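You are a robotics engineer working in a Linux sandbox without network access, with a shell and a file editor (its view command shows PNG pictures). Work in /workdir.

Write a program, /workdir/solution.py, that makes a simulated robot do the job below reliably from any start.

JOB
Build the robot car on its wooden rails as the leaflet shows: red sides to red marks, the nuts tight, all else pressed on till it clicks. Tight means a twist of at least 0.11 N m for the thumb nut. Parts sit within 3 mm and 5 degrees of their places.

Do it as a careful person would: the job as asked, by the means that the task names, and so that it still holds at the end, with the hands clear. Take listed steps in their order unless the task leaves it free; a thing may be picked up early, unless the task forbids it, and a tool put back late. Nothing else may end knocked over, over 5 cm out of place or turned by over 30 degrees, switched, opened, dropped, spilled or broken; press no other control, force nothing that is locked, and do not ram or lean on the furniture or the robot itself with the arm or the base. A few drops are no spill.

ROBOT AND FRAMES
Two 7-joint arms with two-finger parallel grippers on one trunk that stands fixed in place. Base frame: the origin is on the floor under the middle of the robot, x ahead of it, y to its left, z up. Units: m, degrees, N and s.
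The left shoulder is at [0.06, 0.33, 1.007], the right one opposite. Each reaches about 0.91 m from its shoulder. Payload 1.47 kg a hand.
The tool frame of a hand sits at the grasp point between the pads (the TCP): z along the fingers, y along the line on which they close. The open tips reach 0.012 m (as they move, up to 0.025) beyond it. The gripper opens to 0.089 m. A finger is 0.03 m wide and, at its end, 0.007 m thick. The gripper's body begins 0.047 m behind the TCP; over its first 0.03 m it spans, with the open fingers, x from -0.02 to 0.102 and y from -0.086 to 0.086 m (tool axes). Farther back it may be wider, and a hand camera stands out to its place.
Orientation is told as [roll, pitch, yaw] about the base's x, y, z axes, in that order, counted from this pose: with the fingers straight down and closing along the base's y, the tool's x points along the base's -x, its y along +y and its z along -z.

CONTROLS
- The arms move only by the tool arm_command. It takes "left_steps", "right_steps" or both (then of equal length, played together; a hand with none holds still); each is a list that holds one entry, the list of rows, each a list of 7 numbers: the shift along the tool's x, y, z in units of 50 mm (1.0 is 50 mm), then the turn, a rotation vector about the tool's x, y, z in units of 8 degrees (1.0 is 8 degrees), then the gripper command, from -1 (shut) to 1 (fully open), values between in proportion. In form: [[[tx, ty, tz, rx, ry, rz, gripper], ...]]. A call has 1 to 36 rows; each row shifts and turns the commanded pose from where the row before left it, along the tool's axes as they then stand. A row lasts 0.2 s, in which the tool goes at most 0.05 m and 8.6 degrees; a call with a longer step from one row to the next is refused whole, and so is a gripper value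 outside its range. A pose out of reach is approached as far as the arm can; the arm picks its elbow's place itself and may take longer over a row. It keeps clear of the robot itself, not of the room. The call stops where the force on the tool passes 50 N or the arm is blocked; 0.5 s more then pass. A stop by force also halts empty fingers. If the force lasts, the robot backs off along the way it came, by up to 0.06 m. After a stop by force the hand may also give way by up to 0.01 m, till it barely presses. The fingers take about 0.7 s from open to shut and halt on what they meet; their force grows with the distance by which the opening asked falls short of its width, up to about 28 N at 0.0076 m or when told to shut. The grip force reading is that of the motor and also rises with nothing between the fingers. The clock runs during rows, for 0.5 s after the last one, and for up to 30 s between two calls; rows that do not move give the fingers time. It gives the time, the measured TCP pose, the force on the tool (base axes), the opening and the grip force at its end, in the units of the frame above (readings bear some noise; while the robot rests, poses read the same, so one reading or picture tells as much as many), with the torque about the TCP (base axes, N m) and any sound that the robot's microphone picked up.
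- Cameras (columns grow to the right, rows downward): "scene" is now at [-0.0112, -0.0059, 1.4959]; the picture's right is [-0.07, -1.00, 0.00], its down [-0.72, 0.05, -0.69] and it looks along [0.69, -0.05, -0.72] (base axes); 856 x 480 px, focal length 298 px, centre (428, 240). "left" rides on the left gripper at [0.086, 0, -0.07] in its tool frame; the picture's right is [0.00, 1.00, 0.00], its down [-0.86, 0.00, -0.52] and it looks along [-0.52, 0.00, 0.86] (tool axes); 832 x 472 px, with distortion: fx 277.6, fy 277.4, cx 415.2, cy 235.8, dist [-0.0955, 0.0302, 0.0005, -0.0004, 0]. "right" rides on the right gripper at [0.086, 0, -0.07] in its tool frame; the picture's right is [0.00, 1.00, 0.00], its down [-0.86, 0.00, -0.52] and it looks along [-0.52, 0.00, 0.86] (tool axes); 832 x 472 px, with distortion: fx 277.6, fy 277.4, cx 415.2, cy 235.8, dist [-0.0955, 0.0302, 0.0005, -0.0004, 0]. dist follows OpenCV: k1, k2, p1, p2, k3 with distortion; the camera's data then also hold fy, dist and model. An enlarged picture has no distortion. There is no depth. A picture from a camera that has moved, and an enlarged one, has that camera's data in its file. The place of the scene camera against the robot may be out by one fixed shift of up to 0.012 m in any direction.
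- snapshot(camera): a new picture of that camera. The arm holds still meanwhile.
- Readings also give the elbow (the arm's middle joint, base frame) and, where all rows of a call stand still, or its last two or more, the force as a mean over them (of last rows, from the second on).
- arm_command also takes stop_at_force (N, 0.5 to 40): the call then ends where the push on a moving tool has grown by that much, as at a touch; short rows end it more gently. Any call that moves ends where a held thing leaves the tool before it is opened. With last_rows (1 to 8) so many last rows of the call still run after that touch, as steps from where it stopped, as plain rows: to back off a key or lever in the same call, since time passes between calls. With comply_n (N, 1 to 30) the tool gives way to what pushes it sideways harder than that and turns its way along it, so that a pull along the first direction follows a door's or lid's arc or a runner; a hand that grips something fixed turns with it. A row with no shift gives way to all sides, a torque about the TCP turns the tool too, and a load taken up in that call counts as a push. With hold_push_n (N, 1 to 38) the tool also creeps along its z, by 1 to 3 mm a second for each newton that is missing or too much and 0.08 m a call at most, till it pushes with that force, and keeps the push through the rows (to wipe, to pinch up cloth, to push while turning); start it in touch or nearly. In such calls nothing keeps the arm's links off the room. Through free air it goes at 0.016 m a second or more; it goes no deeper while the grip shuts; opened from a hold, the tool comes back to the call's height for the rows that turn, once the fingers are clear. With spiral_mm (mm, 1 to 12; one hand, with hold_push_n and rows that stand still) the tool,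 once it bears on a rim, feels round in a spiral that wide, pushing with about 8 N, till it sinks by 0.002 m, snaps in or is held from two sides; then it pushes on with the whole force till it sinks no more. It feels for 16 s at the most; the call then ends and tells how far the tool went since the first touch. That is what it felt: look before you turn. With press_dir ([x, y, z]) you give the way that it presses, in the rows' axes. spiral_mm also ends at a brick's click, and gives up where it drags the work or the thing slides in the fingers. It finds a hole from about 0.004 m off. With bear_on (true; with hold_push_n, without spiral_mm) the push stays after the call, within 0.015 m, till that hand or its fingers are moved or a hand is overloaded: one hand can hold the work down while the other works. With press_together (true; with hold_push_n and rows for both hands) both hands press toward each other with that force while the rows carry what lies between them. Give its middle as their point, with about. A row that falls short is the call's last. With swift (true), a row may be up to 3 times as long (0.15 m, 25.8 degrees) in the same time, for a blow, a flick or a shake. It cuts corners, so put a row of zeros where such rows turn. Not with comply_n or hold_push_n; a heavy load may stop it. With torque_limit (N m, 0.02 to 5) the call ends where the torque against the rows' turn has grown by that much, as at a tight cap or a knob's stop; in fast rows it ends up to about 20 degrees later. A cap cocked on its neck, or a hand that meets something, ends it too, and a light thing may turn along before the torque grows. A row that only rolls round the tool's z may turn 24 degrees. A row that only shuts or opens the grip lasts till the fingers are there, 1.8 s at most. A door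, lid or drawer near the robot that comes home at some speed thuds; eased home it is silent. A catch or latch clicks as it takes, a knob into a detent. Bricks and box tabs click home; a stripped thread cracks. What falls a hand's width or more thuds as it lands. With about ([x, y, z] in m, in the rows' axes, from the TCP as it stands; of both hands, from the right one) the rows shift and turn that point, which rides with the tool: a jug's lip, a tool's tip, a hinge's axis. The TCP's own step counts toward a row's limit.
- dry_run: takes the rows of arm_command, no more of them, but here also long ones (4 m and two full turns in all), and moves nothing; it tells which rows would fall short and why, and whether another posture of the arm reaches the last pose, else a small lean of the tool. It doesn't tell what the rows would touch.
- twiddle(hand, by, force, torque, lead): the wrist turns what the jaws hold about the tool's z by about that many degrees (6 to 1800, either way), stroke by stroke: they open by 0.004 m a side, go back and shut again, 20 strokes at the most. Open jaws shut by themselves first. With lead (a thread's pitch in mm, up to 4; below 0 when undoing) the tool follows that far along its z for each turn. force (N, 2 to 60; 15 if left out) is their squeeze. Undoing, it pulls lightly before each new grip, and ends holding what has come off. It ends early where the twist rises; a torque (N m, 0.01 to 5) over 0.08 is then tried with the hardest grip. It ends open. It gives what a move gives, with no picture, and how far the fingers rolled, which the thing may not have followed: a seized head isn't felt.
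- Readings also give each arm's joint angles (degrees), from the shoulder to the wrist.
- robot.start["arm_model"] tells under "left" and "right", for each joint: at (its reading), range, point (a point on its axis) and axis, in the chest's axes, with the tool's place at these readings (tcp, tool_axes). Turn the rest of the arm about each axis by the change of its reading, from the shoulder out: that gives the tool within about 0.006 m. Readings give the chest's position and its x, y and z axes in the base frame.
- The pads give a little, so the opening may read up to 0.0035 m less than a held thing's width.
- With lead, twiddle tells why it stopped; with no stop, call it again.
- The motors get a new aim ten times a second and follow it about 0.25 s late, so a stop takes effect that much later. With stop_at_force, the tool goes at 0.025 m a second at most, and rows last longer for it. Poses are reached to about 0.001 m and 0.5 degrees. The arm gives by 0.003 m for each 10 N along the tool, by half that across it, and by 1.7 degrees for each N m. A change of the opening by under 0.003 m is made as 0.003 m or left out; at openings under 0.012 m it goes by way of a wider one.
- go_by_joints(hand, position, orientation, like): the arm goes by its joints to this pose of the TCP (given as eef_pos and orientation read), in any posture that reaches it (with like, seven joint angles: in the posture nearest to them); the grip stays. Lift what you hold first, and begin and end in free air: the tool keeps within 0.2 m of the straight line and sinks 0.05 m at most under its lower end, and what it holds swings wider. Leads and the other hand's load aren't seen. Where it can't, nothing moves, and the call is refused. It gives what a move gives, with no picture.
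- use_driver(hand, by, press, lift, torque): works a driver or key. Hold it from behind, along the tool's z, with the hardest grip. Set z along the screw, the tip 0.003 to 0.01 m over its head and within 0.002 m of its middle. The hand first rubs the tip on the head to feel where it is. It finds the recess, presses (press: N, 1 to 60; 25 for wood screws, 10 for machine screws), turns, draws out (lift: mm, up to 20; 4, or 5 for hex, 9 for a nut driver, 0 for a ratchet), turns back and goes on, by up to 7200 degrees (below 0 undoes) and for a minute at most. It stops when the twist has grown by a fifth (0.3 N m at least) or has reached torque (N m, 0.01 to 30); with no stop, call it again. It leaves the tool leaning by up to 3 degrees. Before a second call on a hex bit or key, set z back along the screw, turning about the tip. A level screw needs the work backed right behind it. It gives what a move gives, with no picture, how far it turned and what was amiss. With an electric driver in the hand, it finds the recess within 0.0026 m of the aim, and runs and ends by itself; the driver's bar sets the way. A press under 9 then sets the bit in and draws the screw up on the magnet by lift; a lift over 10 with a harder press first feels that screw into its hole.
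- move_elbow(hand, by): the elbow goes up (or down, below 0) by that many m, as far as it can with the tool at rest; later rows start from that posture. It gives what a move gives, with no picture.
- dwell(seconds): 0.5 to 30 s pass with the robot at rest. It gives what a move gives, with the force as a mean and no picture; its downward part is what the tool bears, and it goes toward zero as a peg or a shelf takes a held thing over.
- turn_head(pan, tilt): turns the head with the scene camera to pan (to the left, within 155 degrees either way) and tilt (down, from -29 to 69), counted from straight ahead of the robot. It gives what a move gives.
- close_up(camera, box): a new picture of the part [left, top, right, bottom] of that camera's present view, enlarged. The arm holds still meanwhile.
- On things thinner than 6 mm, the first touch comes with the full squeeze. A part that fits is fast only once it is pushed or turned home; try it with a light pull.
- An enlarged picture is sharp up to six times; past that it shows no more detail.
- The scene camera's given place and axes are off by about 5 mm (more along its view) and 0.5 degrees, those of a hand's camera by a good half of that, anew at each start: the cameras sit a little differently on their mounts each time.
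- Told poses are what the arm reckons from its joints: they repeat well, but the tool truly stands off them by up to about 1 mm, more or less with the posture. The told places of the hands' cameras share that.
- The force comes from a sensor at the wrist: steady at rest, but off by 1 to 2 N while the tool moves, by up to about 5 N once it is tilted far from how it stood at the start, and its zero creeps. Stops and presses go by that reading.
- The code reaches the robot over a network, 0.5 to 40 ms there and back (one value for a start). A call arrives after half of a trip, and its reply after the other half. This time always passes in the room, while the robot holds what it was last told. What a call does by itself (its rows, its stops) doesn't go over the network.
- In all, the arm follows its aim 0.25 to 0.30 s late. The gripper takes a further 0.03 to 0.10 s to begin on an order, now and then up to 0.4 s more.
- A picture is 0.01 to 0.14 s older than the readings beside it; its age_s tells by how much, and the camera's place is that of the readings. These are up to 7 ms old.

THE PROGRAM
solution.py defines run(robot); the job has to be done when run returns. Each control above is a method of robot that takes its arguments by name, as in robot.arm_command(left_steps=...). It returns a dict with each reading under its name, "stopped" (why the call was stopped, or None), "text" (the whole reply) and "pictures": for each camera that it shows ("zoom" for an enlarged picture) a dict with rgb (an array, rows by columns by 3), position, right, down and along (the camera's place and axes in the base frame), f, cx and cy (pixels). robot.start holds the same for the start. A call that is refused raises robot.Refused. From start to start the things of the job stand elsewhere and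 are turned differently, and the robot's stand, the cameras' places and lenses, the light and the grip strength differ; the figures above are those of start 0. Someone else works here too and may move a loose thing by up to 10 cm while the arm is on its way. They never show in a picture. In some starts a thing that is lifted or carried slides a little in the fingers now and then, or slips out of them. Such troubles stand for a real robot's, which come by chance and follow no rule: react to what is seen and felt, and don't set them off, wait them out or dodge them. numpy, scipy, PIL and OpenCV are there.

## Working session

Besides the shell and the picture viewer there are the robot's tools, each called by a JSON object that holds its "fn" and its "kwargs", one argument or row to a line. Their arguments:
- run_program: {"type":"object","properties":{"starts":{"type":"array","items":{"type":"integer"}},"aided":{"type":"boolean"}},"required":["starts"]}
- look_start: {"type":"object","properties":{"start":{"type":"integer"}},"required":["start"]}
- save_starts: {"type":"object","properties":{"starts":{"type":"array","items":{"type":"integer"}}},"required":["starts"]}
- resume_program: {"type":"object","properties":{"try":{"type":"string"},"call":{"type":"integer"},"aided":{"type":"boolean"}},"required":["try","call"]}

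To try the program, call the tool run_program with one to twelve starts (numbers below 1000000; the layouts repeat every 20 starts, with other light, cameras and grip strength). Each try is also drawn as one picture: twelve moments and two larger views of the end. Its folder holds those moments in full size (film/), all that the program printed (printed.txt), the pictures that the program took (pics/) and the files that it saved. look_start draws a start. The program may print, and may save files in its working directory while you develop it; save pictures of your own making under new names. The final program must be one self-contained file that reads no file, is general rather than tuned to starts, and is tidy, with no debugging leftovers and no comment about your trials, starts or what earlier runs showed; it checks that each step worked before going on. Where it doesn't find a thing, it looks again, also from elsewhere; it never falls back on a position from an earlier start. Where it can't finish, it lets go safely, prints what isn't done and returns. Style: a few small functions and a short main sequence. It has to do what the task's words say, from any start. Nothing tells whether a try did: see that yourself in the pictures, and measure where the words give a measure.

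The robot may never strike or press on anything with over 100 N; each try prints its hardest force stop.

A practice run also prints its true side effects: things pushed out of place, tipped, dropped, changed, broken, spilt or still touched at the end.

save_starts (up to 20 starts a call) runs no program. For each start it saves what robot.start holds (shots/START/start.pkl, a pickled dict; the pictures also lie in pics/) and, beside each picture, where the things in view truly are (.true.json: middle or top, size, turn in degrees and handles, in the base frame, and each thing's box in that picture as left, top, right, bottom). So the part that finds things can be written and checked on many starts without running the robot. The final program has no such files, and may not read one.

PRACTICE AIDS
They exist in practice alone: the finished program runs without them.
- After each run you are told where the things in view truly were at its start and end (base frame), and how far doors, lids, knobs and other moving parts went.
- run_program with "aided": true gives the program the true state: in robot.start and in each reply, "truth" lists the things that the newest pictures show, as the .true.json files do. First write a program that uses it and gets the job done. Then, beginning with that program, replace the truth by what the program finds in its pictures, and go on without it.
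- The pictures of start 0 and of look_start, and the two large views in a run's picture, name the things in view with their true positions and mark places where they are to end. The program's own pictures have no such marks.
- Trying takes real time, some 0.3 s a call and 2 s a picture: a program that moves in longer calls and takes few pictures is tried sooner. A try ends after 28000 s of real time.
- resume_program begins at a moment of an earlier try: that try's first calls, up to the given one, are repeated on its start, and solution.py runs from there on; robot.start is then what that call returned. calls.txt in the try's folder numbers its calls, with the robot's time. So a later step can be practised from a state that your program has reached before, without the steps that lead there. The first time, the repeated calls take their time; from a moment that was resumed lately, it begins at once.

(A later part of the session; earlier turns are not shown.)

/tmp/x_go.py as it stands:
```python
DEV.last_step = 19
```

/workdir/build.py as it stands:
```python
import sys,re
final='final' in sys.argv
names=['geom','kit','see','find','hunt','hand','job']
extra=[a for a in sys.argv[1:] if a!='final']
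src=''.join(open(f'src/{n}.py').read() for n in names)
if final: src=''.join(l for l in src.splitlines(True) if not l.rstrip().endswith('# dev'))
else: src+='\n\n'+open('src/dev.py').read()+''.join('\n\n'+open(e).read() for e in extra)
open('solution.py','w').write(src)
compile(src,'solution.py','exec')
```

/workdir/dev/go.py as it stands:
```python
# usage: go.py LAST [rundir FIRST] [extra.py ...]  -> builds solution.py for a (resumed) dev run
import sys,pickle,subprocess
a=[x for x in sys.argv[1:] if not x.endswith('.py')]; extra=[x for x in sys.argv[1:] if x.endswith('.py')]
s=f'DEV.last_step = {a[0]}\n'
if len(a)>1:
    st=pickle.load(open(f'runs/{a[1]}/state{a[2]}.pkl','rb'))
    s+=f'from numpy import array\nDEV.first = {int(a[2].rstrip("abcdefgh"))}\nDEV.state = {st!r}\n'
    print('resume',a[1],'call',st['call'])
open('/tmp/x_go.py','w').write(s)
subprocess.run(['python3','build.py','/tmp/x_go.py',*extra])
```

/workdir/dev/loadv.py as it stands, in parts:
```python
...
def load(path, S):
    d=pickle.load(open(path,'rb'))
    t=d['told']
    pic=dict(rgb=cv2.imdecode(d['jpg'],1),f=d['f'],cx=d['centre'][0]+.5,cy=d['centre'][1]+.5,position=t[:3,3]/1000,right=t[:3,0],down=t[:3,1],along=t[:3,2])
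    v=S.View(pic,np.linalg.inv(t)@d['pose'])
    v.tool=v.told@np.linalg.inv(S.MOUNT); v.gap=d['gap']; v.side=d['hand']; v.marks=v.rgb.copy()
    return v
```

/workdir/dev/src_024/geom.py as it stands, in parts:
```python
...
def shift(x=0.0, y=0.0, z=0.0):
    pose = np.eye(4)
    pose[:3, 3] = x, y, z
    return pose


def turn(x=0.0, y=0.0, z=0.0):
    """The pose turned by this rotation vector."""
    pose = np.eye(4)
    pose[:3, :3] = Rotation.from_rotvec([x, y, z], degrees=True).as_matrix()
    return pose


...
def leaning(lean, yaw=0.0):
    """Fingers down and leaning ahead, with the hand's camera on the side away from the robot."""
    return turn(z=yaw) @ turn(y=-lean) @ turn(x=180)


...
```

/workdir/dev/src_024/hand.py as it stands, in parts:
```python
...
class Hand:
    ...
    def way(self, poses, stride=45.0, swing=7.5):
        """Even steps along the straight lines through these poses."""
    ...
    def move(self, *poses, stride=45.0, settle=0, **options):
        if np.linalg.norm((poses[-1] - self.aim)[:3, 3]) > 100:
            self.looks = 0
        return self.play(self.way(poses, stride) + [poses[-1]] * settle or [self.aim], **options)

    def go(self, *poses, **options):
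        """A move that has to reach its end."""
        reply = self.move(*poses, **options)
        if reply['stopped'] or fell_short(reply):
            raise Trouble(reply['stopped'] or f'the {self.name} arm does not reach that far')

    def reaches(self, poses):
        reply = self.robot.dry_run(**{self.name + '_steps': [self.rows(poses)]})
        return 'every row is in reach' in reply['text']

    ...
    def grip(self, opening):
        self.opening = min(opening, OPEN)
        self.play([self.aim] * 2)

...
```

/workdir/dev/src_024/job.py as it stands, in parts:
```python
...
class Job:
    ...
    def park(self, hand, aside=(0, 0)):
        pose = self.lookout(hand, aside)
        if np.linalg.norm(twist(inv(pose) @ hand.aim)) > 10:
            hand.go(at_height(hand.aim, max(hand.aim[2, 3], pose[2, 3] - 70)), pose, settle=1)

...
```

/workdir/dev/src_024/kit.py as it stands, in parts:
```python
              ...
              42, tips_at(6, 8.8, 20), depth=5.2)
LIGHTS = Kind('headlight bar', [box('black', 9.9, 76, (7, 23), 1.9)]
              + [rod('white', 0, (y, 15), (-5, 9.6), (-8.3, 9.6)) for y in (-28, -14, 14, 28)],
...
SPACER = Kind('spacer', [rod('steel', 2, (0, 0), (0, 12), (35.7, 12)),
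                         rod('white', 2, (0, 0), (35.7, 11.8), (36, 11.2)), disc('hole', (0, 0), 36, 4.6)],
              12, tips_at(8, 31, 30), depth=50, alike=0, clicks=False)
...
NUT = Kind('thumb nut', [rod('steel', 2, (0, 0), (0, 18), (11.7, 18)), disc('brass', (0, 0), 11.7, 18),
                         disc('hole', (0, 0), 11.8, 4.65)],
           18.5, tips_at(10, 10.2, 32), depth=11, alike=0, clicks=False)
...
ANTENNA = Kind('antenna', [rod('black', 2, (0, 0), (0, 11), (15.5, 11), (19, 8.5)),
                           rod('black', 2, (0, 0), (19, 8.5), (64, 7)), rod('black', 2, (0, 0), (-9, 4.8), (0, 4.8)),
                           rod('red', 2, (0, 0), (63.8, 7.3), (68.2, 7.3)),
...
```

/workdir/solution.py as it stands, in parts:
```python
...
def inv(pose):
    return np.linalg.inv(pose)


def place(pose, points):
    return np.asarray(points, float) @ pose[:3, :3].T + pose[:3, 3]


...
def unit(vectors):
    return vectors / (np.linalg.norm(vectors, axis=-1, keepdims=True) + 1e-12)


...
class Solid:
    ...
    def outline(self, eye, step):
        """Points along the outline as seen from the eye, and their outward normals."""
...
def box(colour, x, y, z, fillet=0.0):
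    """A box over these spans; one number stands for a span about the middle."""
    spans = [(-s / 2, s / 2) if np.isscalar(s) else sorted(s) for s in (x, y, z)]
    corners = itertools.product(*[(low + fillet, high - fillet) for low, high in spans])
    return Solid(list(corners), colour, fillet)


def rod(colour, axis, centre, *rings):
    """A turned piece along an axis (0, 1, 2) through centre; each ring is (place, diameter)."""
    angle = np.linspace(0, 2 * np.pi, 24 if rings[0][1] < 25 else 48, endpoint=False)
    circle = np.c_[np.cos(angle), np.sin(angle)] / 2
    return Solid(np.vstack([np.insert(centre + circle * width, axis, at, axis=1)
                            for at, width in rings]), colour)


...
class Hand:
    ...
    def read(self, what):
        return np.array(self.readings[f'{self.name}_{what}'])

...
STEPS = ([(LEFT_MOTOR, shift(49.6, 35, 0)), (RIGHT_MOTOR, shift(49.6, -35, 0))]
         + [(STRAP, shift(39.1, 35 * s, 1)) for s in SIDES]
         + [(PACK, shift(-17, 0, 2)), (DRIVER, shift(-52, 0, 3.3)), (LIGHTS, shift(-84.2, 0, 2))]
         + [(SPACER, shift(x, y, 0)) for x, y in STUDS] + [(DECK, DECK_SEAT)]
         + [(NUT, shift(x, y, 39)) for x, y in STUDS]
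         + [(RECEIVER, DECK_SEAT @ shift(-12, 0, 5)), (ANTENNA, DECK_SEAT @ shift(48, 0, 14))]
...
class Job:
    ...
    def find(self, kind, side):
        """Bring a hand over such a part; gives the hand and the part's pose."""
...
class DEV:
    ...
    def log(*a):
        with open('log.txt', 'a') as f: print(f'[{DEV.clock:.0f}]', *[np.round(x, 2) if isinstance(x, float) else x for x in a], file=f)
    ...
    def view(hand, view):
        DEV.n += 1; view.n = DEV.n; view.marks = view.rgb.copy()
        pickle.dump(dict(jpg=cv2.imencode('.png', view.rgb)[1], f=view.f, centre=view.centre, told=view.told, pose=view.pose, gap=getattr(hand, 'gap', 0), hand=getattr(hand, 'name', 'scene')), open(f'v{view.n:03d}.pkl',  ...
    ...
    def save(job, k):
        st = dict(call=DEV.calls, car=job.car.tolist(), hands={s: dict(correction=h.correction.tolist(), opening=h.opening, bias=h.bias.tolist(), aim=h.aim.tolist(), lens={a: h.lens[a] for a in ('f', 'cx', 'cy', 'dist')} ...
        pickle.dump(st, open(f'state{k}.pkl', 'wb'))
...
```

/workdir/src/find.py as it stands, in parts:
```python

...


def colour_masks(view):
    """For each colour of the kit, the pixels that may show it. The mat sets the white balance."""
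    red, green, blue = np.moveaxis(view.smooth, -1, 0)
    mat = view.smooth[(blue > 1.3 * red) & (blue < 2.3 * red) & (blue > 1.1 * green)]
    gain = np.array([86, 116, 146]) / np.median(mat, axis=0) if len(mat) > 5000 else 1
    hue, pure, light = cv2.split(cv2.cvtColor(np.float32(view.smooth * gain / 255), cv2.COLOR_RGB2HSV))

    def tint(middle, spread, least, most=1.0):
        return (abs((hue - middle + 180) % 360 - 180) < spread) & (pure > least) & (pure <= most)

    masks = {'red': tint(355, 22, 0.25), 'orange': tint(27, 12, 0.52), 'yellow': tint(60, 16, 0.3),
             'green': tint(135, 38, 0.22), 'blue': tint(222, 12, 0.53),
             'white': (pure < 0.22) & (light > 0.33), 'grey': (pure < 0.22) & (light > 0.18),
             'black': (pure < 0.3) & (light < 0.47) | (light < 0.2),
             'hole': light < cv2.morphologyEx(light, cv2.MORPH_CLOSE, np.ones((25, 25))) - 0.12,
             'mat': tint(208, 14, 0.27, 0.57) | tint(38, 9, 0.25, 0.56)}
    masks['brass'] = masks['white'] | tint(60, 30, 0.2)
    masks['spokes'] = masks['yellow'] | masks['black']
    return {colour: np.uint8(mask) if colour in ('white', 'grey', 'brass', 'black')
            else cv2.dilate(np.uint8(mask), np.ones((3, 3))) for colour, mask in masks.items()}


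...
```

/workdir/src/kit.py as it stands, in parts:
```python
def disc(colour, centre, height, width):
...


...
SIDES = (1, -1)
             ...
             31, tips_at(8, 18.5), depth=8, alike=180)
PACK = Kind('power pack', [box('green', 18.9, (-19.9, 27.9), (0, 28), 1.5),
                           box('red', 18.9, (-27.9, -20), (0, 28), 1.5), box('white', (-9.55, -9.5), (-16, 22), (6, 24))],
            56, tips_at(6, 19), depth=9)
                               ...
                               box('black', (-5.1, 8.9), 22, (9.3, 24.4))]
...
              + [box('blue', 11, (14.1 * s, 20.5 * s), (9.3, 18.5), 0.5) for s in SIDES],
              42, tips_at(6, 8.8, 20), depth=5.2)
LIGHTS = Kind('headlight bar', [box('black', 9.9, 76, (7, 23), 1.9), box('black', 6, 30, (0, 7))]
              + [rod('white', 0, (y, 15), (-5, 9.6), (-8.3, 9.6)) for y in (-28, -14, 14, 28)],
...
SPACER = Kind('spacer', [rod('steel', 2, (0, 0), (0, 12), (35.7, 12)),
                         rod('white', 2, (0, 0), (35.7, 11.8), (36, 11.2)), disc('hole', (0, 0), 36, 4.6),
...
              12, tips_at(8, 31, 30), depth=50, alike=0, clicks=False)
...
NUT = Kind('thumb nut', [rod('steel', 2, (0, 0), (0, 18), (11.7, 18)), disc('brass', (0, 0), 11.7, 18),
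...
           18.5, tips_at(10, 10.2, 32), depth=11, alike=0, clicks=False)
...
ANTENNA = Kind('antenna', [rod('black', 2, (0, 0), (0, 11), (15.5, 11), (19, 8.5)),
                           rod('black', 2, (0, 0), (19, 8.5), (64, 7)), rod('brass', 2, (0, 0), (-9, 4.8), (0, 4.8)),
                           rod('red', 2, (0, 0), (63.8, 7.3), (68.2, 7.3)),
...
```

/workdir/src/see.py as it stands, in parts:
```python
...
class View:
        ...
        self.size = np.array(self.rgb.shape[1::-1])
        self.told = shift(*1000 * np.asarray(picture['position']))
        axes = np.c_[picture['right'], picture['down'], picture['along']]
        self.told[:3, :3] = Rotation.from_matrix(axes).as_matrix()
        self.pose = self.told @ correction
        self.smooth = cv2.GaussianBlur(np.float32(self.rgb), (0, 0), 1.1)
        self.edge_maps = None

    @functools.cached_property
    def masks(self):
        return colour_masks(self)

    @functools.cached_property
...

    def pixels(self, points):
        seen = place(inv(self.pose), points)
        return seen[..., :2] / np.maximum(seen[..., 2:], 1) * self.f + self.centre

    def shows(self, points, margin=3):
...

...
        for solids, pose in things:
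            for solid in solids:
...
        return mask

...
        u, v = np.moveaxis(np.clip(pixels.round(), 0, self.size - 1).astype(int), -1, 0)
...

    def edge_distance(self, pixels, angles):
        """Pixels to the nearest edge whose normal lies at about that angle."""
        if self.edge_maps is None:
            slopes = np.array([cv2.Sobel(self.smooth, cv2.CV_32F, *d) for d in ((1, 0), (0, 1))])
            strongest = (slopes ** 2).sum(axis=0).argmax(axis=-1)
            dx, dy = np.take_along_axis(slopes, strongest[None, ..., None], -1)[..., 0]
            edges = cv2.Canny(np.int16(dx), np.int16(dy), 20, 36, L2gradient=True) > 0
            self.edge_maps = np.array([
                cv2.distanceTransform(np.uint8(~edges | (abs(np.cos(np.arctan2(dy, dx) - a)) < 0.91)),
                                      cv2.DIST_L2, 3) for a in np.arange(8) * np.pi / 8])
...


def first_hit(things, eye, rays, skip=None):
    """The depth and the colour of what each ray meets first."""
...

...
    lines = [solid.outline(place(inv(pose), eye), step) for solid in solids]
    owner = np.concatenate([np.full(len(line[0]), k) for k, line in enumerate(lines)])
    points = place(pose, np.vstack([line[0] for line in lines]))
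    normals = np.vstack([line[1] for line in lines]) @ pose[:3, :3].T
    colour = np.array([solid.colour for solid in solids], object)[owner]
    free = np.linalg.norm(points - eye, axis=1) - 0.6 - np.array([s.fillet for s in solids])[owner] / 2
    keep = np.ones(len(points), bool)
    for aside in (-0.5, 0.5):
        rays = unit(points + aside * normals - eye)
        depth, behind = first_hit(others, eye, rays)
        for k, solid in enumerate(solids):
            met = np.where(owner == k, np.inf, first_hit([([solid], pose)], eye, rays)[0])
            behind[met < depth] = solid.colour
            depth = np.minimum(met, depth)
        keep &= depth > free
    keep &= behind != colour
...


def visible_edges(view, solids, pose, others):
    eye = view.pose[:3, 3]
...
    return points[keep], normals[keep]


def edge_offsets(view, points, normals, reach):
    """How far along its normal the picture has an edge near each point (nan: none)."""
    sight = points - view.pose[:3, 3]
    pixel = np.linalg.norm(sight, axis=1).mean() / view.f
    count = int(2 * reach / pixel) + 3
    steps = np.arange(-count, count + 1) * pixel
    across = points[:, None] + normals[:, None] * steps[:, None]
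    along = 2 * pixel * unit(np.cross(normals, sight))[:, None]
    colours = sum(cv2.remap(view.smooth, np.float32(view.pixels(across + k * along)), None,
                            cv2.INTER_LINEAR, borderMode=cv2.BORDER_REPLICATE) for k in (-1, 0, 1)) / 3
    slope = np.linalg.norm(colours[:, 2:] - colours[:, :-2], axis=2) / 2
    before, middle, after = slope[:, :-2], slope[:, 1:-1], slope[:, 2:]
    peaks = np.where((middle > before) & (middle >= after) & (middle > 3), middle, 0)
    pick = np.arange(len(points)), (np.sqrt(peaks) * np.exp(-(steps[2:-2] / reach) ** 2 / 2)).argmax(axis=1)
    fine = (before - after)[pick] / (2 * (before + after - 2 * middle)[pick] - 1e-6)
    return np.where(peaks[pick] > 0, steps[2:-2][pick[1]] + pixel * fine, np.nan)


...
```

View /tmp/m.png

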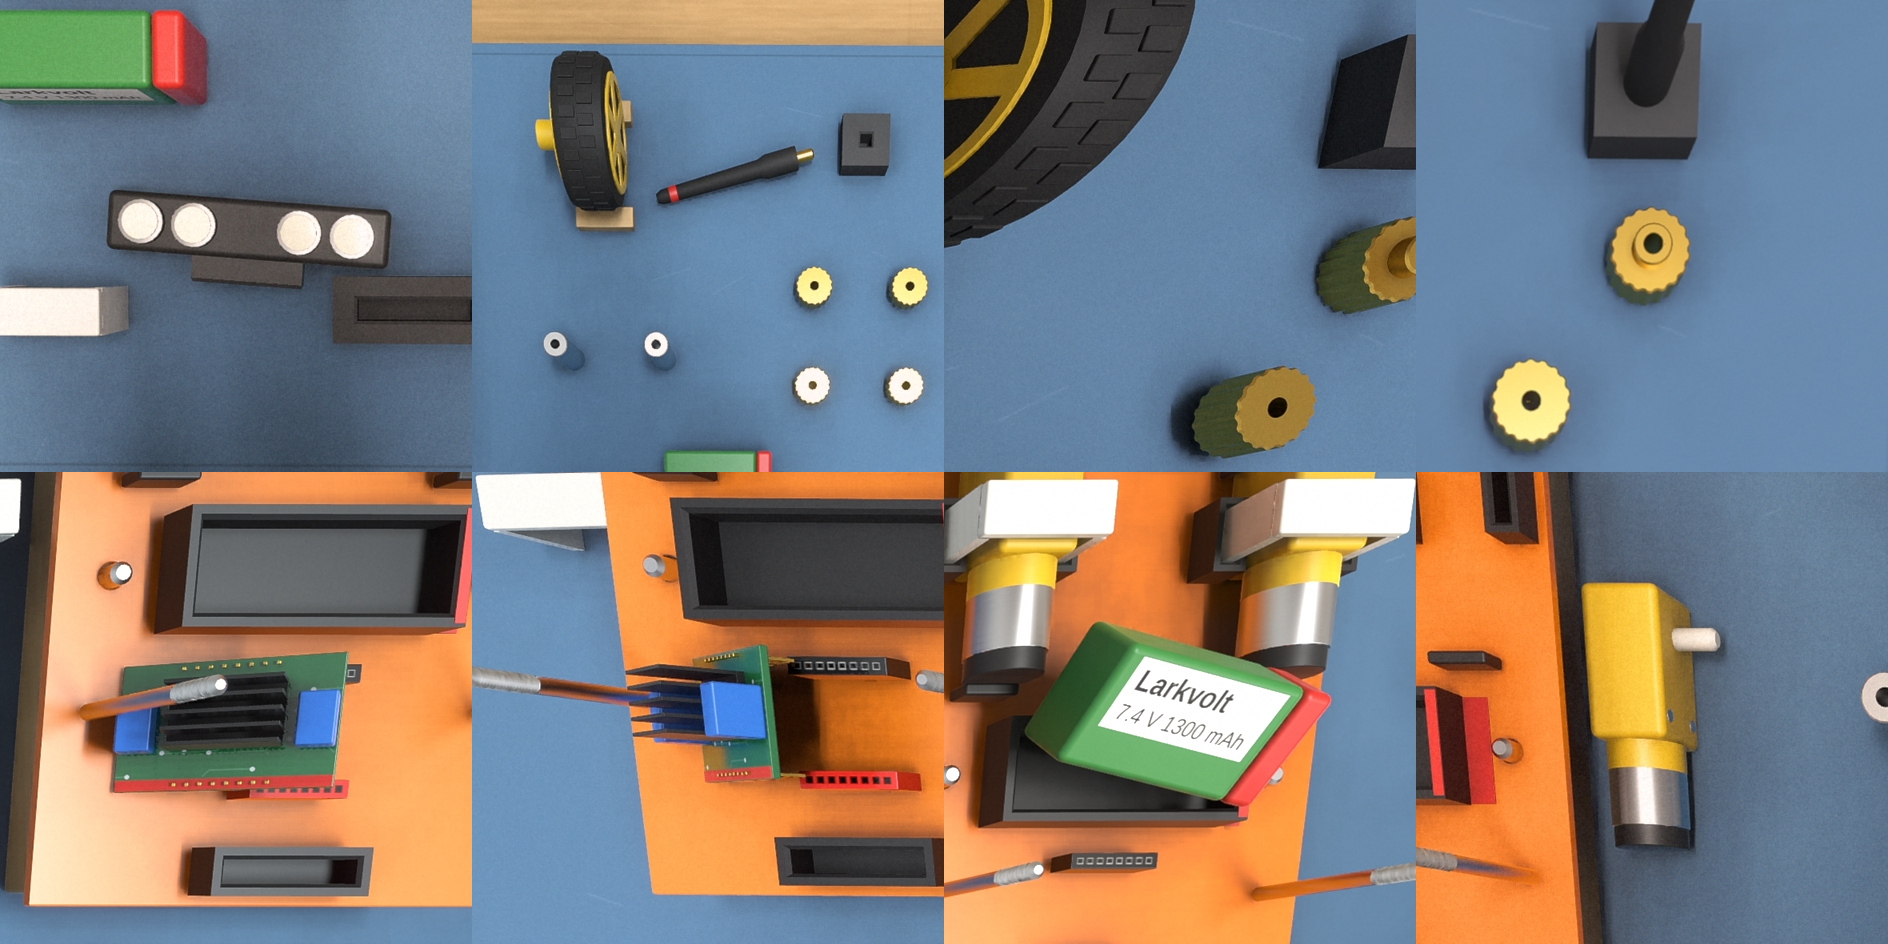

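View /tmp/m2.png

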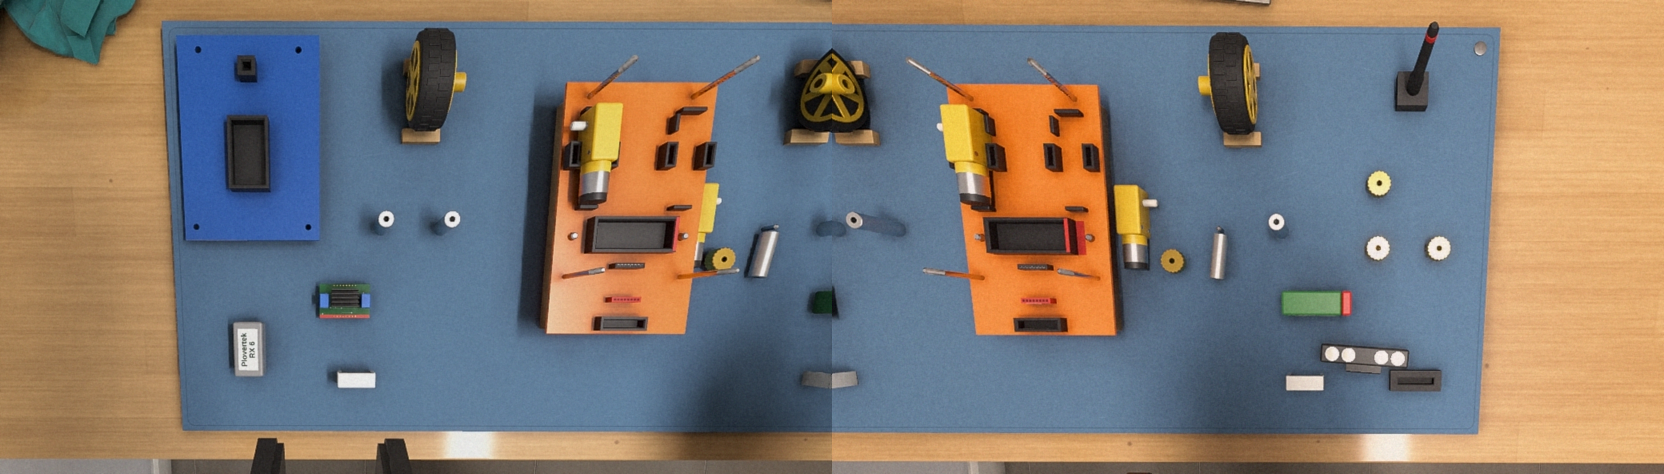

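```bash
cd /workdir
cp -r /tmp/src_024 dev/src_024 2>/dev/null; python3 - <<'E'
s=open('src/see.py').read()
a=s.index('def visible_edges'); b=s.index('def edge_offsets')
s=s[:a]+'''def outlines(eye, step, solids, pose, others=()):
    """Points where the thing's outlines should show to the eye, and their normals."""
    lines = [solid.outline(place(inv(pose), eye), step) for solid in solids]
    owner = np.concatenate([np.full(len(line[0]), k) for k, line in enumerate(lines)])
    points = place(pose, np.vstack([line[0] for line in lines]))
    normals = np.vstack([line[1] for line in lines]) @ pose[:3, :3].T
    colour = np.array([solid.colour for solid in solids], object)[owner]
    free = np.linalg.norm(points - eye, axis=1) - 0.6 - np.array([s.fillet for s in solids])[owner] / 2
    keep = (colour != 'mirror') | (abs(normals[:, 2]) > 2)
    for aside in (-0.5, 0.5):
        rays = unit(points + aside * normals - eye)
        depth, behind = first_hit(others, eye, rays)
        for k, solid in enumerate(solids):
            met = np.where(owner == k, np.inf, first_hit([([solid], pose)], eye, rays)[0])
            behind[met < depth] = solid.colour
            depth = np.minimum(met, depth)
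        keep &= depth > free
    keep &= behind != colour
    return points[keep], normals[keep], colour[keep] != 'steel'


def visible_edges(view, solids, pose, others):
    eye = view.pose[:3, 3]
    points, normals, keep = outlines(eye, max(0.8, 6 * np.linalg.norm(eye - pose[:3, 3]) / view.f), solids, pose, others)
    keep &= view.shows(points, 8)
    return points[keep], normals[keep]


'''+s[b:]
s=s.replace("    keep = (colour != 'mirror') | (abs(normals[:, 2]) > 2)\n","    keep = np.ones(len(points), bool)\n")
s=s.replace('''    def edge_distance(''','''    def cover(self, things):
        """The pixels that these things take up."""
        mask = np.zeros(self.size[::-1], np.uint8)
        for solids, pose in things:
            for solid in solids:
                hull = cv2.convexHull(np.int32(self.pixels(place(pose, solid.points))))
                cv2.fillConvexPoly(mask, hull, 1)
        return mask

    def at(self, image, pixels, *layer):
        u, v = np.moveaxis(np.clip(pixels.round(), 0, self.size - 1).astype(int), -1, 0)
        return image[(*layer, v, u)]

    def edge_distance(''')
s=s.replace('''        u, v = np.moveaxis(np.clip(pixels.round(), 0, self.size - 1).astype(int), -1, 0)
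        return self.edge_maps[np.round(angles / np.pi * 8).astype(int) % 8, v, u]''','''        return self.at(self.edge_maps, pixels, np.round(angles / np.pi * 8).astype(int) % 8)''')
open('src/see.py','w').write(s)

s=open('src/kit.py').read()
s=s.replace("""[box('green', 18.9, (-19.9, 27.9), (0, 28), 1.5),
                           box('red', 18.9, (-27.9, -20), (0, 28), 1.5)]""","""[box('green', 18.9, (-19.9, 27.9), (0, 28), 1.5),
                           box('red', 18.9, (-27.9, -20), (0, 28), 1.5), box('white', (-9.55, -9.5), (-16, 22), (6, 24))]""")
s=s.replace("[box('black', 9.9, 76, (7, 23), 1.9)]","[box('black', 9.9, 76, (7, 23), 1.9), box('black', 6, 30, (0, 7))]")
s=s.replace("rod('black', 2, (0, 0), (-9, 4.8), (0, 4.8))","rod('brass', 2, (0, 0), (-9, 4.8), (0, 4.8))")
s=s.replace("""                         disc('hole', (0, 0), 11.8, 4.65)],""","""                         disc('hole', (0, 0), 11.8, 4.65), disc('brass', (0, 0), -0.05, 18),
                         rod('steel', 2, (0, 0), (-4, 8.5), (0, 8.5)), disc('brass', (0, 0), -4.05, 8.5),
                         disc('hole', (0, 0), -4.15, 4.65)],""")
s=s.replace("""disc('hole', (0, 0), 36, 4.6)],""","""disc('hole', (0, 0), 36, 4.6),
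                         disc('white', (0, 0), -0.05, 11.6), disc('hole', (0, 0), -0.1, 4.6)],""")
s=s.replace("""              + [box('blue', 11,""","""              + [box('steel', (12.3 * s, 12.9 * s), 18.5, (0, 9.1)) for s in SIDES]
              + [box('blue', 11,""")
open('src/kit.py','w').write(s)
E
cat > src/hunt.py <<'E'


DICE = np.random.default_rng(0)
WAYS = unit(np.array([(np.sqrt(1 - z * z) * np.cos(2.39996 * k), np.sqrt(1 - z * z) * np.sin(2.39996 * k), z)
                      for k, z in enumerate(np.linspace(-1, 1, 300))]))


class Shape:
    """Some solids, and how they look from all round."""

    def __init__(self, solids):
        self.solids = solids
        points = np.vstack([solid.points for solid in solids])
        self.size, self.centre = np.ptp(points, axis=0), (points.min(axis=0) + points.max(axis=0)) / 2
        self.hull = points[ConvexHull(points).vertices]

    @functools.cache
    def look(self, way):
        """From one of the WAYS: eight groups of points of one colour each, and points on the outlines."""
        eye, radius = self.centre + 220 * WAYS[way], np.linalg.norm(self.size) / 2
        across = unit(np.cross(WAYS[way], [0.83, 0.41, 0.37]))
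        grid = np.mgrid[-1:1:48j, -1:1:48j].reshape(2, -1).T * radius
        rays = unit(self.centre + grid @ [across, np.cross(WAYS[way], across)] - eye)
        depth, colour = first_hit([(self.solids, np.eye(4))], eye, rays)
        names, areas = np.unique(colour[colour != 'mat'], return_counts=True)
        shares = np.cumsum(areas ** 0.5) / np.sum(areas ** 0.5)
        names = names[np.searchsorted(shares, np.arange(0.5, 8) / 8)]
        picks = np.array([DICE.choice(np.flatnonzero(colour == name), 10) for name in names]).ravel()
        points, normals, _ = outlines(eye, radius / 20, self.solids, np.eye(4))
        some = np.linspace(0, len(points) - 1, 60).astype(int)
        return (np.vstack([eye + rays[picks] * depth[picks, None], points[some], (points + normals)[some]]),
                np.repeat([COLOURS.index(name) for name in names], 10))

    def likeness(self, view, poses, blur):
        """How well the picture shows the shape at each of these poses, from 0 to 1."""
        eyes = ((view.pose[:3, 3] - poses[:, :3, 3])[:, None] @ poses[:, :3, :3])[:, 0]
        ways, which = np.unique(((eyes - self.centre) @ WAYS.T).argmax(axis=1), return_inverse=True)
        points, colours = (np.array(part)[which] for part in zip(*map(self.look, ways)))
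        seen = inv(view.pose) @ poses
        seen = np.float32(points) @ np.float32(seen[:, :3, :3].transpose(0, 2, 1)) + np.float32(seen[:, None, :3, 3])
        patches, edges, beside = np.split(seen[..., :2] / seen[..., 2:] * view.f + np.float32(view.centre), [80, 140], axis=1)
        shares = view.at(view.layers, patches, colours).reshape(-1, 8, 10).mean(axis=2)
        normals = beside - edges
        misses = view.edge_distance(edges, np.arctan2(normals[..., 1], normals[..., 0]))
        misses = np.minimum(misses / (2 + blur * np.linalg.norm(normals, axis=2)), 1)
        DEV.parts = np.exp(np.log(shares + 0.2).mean(axis=1)) - 0.2, 1 - misses.mean(axis=1)  # dev
        return (np.exp(np.log(shares + 0.2).mean(axis=1)) - 0.2) * (1 - misses.mean(axis=1))

    def lowest(self, poses):
        return (poses[..., 2, :3] @ self.hull.T).min(axis=-1) + poses[..., 2, 3]

    def jiggled(self, poses, spread):
        """The poses, shifted and turned about the shape's centre by chance."""
        sixes = DICE.normal(size=(len(poses), 6)) * spread
        moved, centres = poses.copy(), poses[:, :3] @ [*self.centre, 1]
        moved[:, :3, :3] = Rotation.from_rotvec(sixes[:, 3:], degrees=True).as_matrix() @ poses[:, :3, :3]
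        moved[:, :3, 3] = centres + sixes[:, :3] - moved[:, :3, :3] @ self.centre
        return moved

    def hunt(self, views, poses, spread, floor=None, bias=lambda poses: 0):
        """Let a swarm of poses climb to the best likeness; gives that likeness and that pose."""
        def rate(poses, blur):
            if floor is not None:
                poses[:, 2, 3] += floor - self.lowest(poses)
            return np.mean([self.likeness(view, poses, blur) for view in views], axis=0) + bias(poses)

        for step in np.geomspace(1, 0.06, 8):
            scores = rate(poses, 0.5 + 4 * step)
            for _ in range(5):
                tries = self.jiggled(poses, step * np.array(spread) * DICE.uniform(0.2, 1, (len(poses), 1)))
                rated = rate(tries, 0.5 + 4 * step)
                poses[rated > scores], scores = tries[rated > scores], np.maximum(rated, scores)
            order = np.argsort(-scores)
            poses = poses[np.r_[order[:len(poses) // 3], order[:len(poses) // 6 + 1], np.repeat(order[:3], 10)]]
        return scores.max(), poses[0]
E
python3 - <<'E'
s=open('/workdir/src/find.py').read()
s=s.replace("def colour_masks(view):","COLOURS = ['red', 'orange', 'yellow', 'green', 'blue', 'white', 'grey', 'black', 'hole', 'brass', 'spokes', 'steel']\n\n\ndef colour_masks(view):")
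open('/workdir/src/find.py','w').write(s)
s=open('/workdir/src/see.py').read()
s=s.replace('''    def pixels(self''','''    @functools.cached_property
    def layers(self):
        return np.float32([self.masks[c] if c != 'steel' else 0.7 + 0.3 * self.masks['grey'] for c in COLOURS])

    def pixels(self''')
open('/workdir/src/see.py','w').write(s)
s=open('/workdir/build.py').read().replace("'find','hand'","'find','hunt','hand'"); open('/workdir/build.py','w').write(s)
E
cat > dev/t_hunt.py <<'E'
import sys,glob,pickle,time,subprocess,importlib.util,numpy as np,cv2
sys.path.insert(0,'/workdir/dev'); sys.path.insert(0,'/workdir')
from loadv import load
import solution as S
from solution import *
from PIL import Image,ImageDraw
def draw(v,shape,pose,text):
    im=v.rgb.copy(); eye=v.pose[:3,3]
    p=outlines(eye,1.0*np.linalg.norm(shape.size)/60,shape.solids,pose)[0]
    for u,w in v.pixels(p): cv2.circle(im,(int(u),int(w)),2,(255,0,255),-1)
    im=Image.fromarray(im).crop((150,0,682,472)).resize((266,236),Image.LANCZOS); ImageDraw.Draw(im).text((3,3),text,fill=(255,255,255)); return im
def mont(ims,out='/tmp/m.png',cols=7):
    W=Image.new('RGB',(266*cols,236*((len(ims)+cols-1)//cols)))
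    for k,i in enumerate(ims): W.paste(i,((k%cols)*266,(k//cols)*236))
    W.save(out)
if __name__=='__main__':
  shapes={}; ims=[]
  for f in sorted(glob.glob('/workdir/runs/025*/drop*.pkl')):
    r=pickle.load(open(f,'rb')); d=f.rsplit('/',1)[0]; kind=STEPS[r['k']][0]
    if len(r['close'])<2 or r['k']>15 or (sys.argv[1:] and not any(a in kind.name for a in sys.argv[1:])): continue
    views=[load(f'{d}/v{n:03d}.pkl',S) for n in r['close']]
    sh=shapes.setdefault(kind.name,Shape(kind.solids)); t=time.time()
    N=3000; poses=np.tile(np.eye(4),(N,1,1)); poses[:,:3,:3]=Rotation.random(N).as_matrix()
    poses[:,:3,3]=r['centre']+np.random.normal(0,3,3)+np.random.normal(0,4,(N,3))-poses[:,:3,:3]@sh.centre
    sc,p=sh.hunt(views,poses,[5,5,5,20,20,20])
    sh.likeness(views[0],p[None],.74)
    name=d.split('start')[1]+':'+str(r['k'])+' '+kind.name
    tilt=np.degrees(np.arccos(p[2,2]))
    print(f'{name:22s} {sc:.2f} col {DEV.parts[0][0]:.2f} edge {DEV.parts[1][0]:.2f}',place(p,sh.centre)-r['centre'],f'tilt {tilt:.0f} low {sh.lowest(p)-r["car"][2,3]+33:.1f} t {time.time()-t:.1f}')
    ims.append(draw(views[0],sh,p,f'{name} {sc:.2f} {tilt:.0f}'))
  mont(ims)
E
python3 build.py && python3 dev/t_hunt.py
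```

```text
11:11 upper deck       0.72 col 0.93 edge 0.88 [-0.2  -1.75  2.26] tilt 1 low 14.7 t 3.7
11:5 motor driver      0.80 col 0.92 edge 0.84 [-0.17 -1.22 -0.37] tilt 11 low 33.3 t 3.4
11:7 spacer            0.77 col 1.00 edge 0.90 [-0.29  1.82  0.1 ] tilt 172 low 0.0 t 3.9
11:8 spacer            0.68 col 0.95 edge 0.69 [ 0.64 -0.43 -1.59] tilt 90 low -1.1 t 2.9
12:11 upper deck       0.70 col 0.94 edge 0.74 [-1.12  2.37 -0.25] tilt 30 low 8.1 t 3.1
12:15 thumb nut        0.74 col 1.00 edge 0.79 [-1.2   0.98 -3.76] tilt 6 low -4.9 t 5.8
12:9 spacer            0.74 col 1.00 edge 0.87 [-1.04  3.79 -1.04] tilt 174 low -0.4 t 2.1
15:11 upper deck       0.71 col 0.97 edge 0.74 [-1.13 -0.1   1.62] tilt 40 low 2.4 t 2.6
15:13 thumb nut        0.82 col 1.00 edge 0.85 [ 0.07 -0.73 -3.11] tilt 178 low -4.7 t 2.5
15:3 strap             0.81 col 1.00 edge 0.82 [ 0.67 -1.24 -0.55] tilt 90 low -0.4 t 3.0
16:1 right motor       0.65 col 0.98 edge 0.66 [-1.79  0.34  0.82] tilt 4 low 1.8 t 3.6
16:10 spacer           0.71 col 0.98 edge 0.71 [ 0.14  0.74 -4.41] tilt 94 low -5.4 t 2.7
16:11 upper deck       0.68 col 0.62 edge 0.83 [0.12 0.99 0.64] tilt 27 low 1.8 t 2.5
16:15 thumb nut        0.79 col 1.00 edge 0.80 [-0.53  1.84 -1.99] tilt 9 low -4.3 t 3.0
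16:6 headlight bar     0.73 col 0.91 edge 0.86 [-1.31  0.2   0.53] tilt 93 low -2.5 t 4.0
16:8 spacer            0.73 col 1.00 edge 0.85 [ 0.53  1.88 -1.16] tilt 3 low -1.4 t 2.9
17:10 spacer           0.80 col 0.98 edge 0.85 [ 0.63  0.9  -4.23] tilt 92 low -4.4 t 2.1
17:15 thumb nut        0.80 col 1.00 edge 0.82 [ 0.87  1.84 -2.47] tilt 8 low -4.6 t 1.9
17:4 power pack        0.63 col 0.90 edge 0.73 [-0.55  0.33  0.01] tilt 65 low 38.6 t 3.0
17:7 spacer            0.74 col 1.00 edge 0.89 [-0.1   3.74  0.17] tilt 170 low -0.3 t 2.2
17:9 spacer            0.78 col 1.00 edge 0.91 [2.4  2.36 0.68] tilt 172 low 0.4 t 2.3
8:2 strap              0.81 col 1.00 edge 0.94 [-0.19 -0.45  0.05] tilt 6 low -0.3 t 2.9
8:5 motor driver       0.77 col 0.89 edge 0.83 [-0.59 -0.6  -0.73] tilt 37 low 34.0 t 2.0
8:8 spacer             0.72 col 0.92 edge 0.76 [-0.19 -0.54 -1.93] tilt 12 low 4.3 t 2.4
```

View /tmp/m.png

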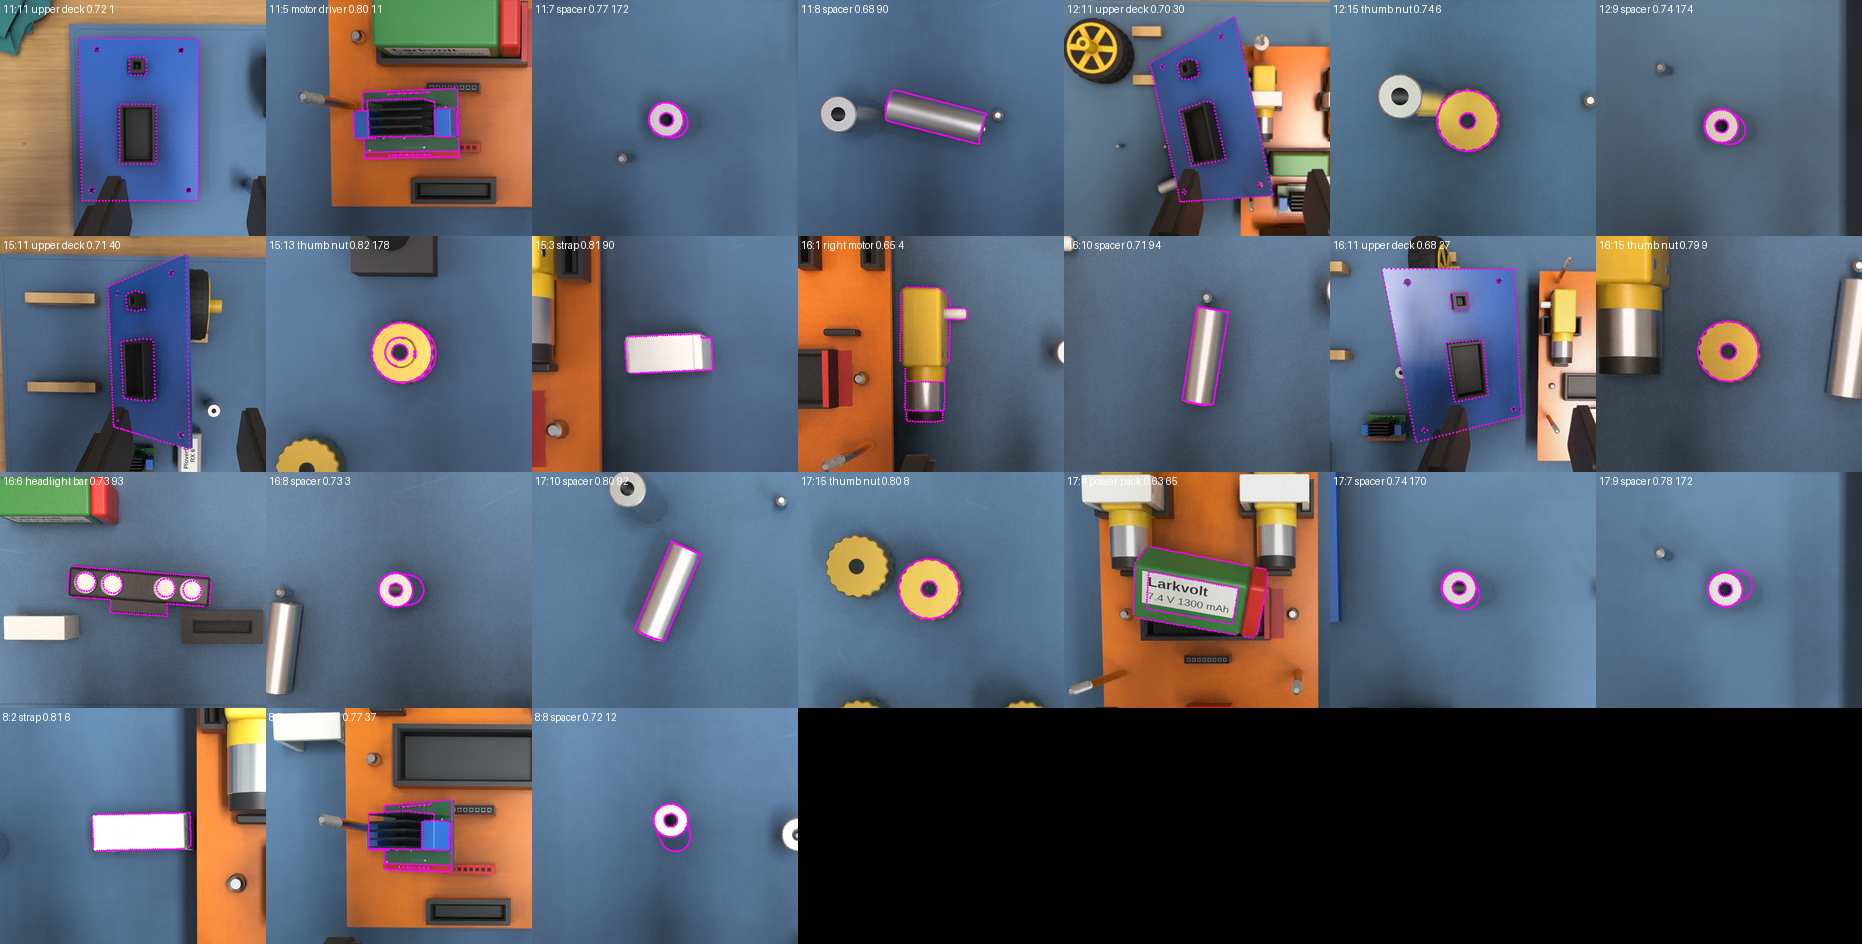

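```bash
cd /workdir && cat > /tmp/t_label.py <<'E'
import sys; sys.path.insert(0,'/workdir/dev')
from t_hunt import *
r=pickle.load(open('runs/025_start17/drop4.pkl','rb'))
views=[load(f'runs/025_start17/v{n:03d}.pkl',S) for n in r['close']+r['zoom']]
sh=Shape(PACK.solids); N=3000; poses=np.tile(np.eye(4),(N,1,1)); poses[:,:3,:3]=Rotation.random(N).as_matrix()
poses[:,:3,3]=r['centre']-poses[:,:3,:3]@sh.centre
sc,p=sh.hunt(views[:2],poses,[5,5,5,20,20,20])
sh2=Shape(PACK.solids[:2]); sc,p=sh2.hunt(views,np.tile(p,(500,1,1)),[2,2,2,6,6,6]); print(sc,np.degrees(np.arccos(p[2,2])))
for v in views:
    m=cv2.morphologyEx(v.masks['white']&cv2.erode(v.cover([(PACK.solids[:2],p)]),np.ones((5,5))),cv2.MORPH_OPEN,np.ones((3,3))); w,u=np.nonzero(m)
    rays=np.c_[(np.c_[u,w]-v.centre)/v.f,np.ones(len(u))]@(inv(p)@v.pose)[:3,:3].T; eye=(inv(p)@v.pose)[:3,3]
    q=eye+rays*((-9.5-eye[0])/rays[:,:1]); print(np.percentile(q[:,1:],[1,99],axis=0).T.ravel())
E
python3 /tmp/t_label.py
```

```text
0.4898313314375263 64.12593299514735
[-15.39  24.07   9.36  24.4 ]
[-15.88  23.85   9.19  24.39]
[-16.34  23.97   9.29  25.16]
[-15.53  23.62   8.93  24.08]
```

```bash
cd /workdir && sed -i "s/box('white', (-9.55, -9.5), (-16, 22), (6, 24))/box('white', (-9.55, -9.5), (-15.8, 23.8), (9, 24.3))/" src/kit.py && cat > /tmp/x_shape.py <<'E'
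def hook(job):
    robot = job.hands[1].robot
    L, R = job.hands[1], job.hands[-1]
    def note(h, what):
        DEV.log(what, h.name, h.pose[:3, 3], 'J', h.read('joint angles'), 'elbow', 1000 * h.read('elbow'))
    # the right hand seen from the side by the left one
    R.grip(30)
    R.go(shift(600, -130, 950) @ leaning(75), settle=2); note(R, 'steep')
    L.go(shift(520, 120, 1000) @ turn(x=-75) @ leaning(0, 90), settle=2); note(L, 'side')
    v = L.look(place(R.aim, [0, 0, -110]), 150); v.other = R.aim
    pickle.dump((v.n, R.aim), open('side.pkl', 'wb'))
    v = L.look(place(R.aim, [0, 0, -110]), 260)
    R.go(R.aim @ turn(z=-80), settle=2)
    v = L.look(place(R.aim, [0, 0, -110]), 150); pickle.dump((v.n, R.aim), open('top.pkl', 'wb'))
    job.park(L); job.park(R)
    for h in (L, R):
        for y in (50, 200):
            for lean, yaw in (75, 0), (75, -30), (75, 30), (40, 60), (40, -60), (-20, 0), (-20, 40), (-20, -40), (10, 100), (10, -100), (10, 0):
                pose = shift(600, -55 + h.side * (y + 60), 920) @ leaning(lean, yaw * h.side)
                if abs(place(pose, [0, 0, -247])[1]) > 400: continue
                mid = shift(600, -55 + h.side * (y + 60), 920) @ leaning(20)
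                h.go(mid)
                if not h.reaches(h.way([pose], 200, 30)): DEV.log('no reach', h.name, y, lean, yaw); continue
                for p in h.way([pose], 200, 30):
                    h.move(p)
                    if abs(h.read('elbow')[1]) > 0.45: break
                note(h, f'{y} {lean} {yaw}')
        job.park(h)
DEV.hook = hook
E
python3 dev/go.py 19 /tmp/x_shape.py
```

```text
(no output)
```

{"fn": "run_program", "kwargs": {
  "starts": [3]
}}

```text
start 3: the program ran to its end; ended at 295 s after 224 calls; force stops 0; side effects: none; picture: runs/026_start3/film.png
truly, at the start (base frame, m): gear motor middle [0.606, 0.085, 0.762], turned 177.0 degrees; gear motor middle [0.606, -0.195, 0.762], turned 3.0 degrees; long spacer middle [0.712, 0.08, 0.769], turned -90.0 degrees; long spacer middle [0.712, -0.19, 0.769], turned -90.0 degrees; long spacer middle [0.712, 0.13, 0.769], turned -90.0 degrees; long spacer middle [0.712, -0.24, 0.769], turned -90.0 degrees; upper deck middle [0.774, 0.235, 0.77], turned -90.0 degrees; motor strap middle [0.587, 0.15, 0.763], turned -90.0 degrees; motor strap middle [0.587, -0.26, 0.763], turned -90.0 degrees; green power pack middle [0.652, -0.27, 0.765], turned -90.0 degrees; motor driver unit middle [0.652, 0.16, 0.764], turned -90.0 degrees; headlight bar middle [0.586, -0.355, 0.764], turned -90.0 degrees; thumb nut middle [0.747, -0.32, 0.757], turned -90.0 degrees; thumb nut middle [0.747, -0.37, 0.757], turned -90.0 degrees; thumb nut middle [0.697, -0.32, 0.757], turned -90.0 degrees; thumb nut middle [0.697, -0.37, 0.757], turned -90.0 degrees
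truly, at the end (base frame, m): gear motor middle [0.606, 0.085, 0.762], turned 177.0 degrees; gear motor middle [0.606, -0.195, 0.762], turned 3.0 degrees; long spacer middle [0.712, 0.08, 0.769], turned -90.0 degrees; long spacer middle [0.712, -0.19, 0.769], turned -90.0 degrees; long spacer middle [0.712, 0.13, 0.769], turned -90.0 degrees; long spacer middle [0.712, -0.24, 0.769], turned -90.0 degrees; upper deck middle [0.774, 0.235, 0.77], turned -90.0 degrees; motor strap middle [0.587, 0.15, 0.763], turned -90.0 degrees; motor strap middle [0.587, -0.26, 0.763], turned -90.0 degrees; green power pack middle [0.652, -0.27, 0.765], turned -90.0 degrees; motor driver unit middle [0.652, 0.16, 0.764], turned -90.0 degrees; headlight bar middle [0.586, -0.355, 0.764], turned -90.0 degrees; thumb nut middle [0.747, -0.32, 0.757], turned -90.0 degrees; thumb nut middle [0.747, -0.37, 0.757], turned -90.0 degrees; thumb nut middle [0.697, -0.32, 0.757], turned -90.0 degrees; thumb nut middle [0.697, -0.37, 0.757], turned -90.0 degrees
```

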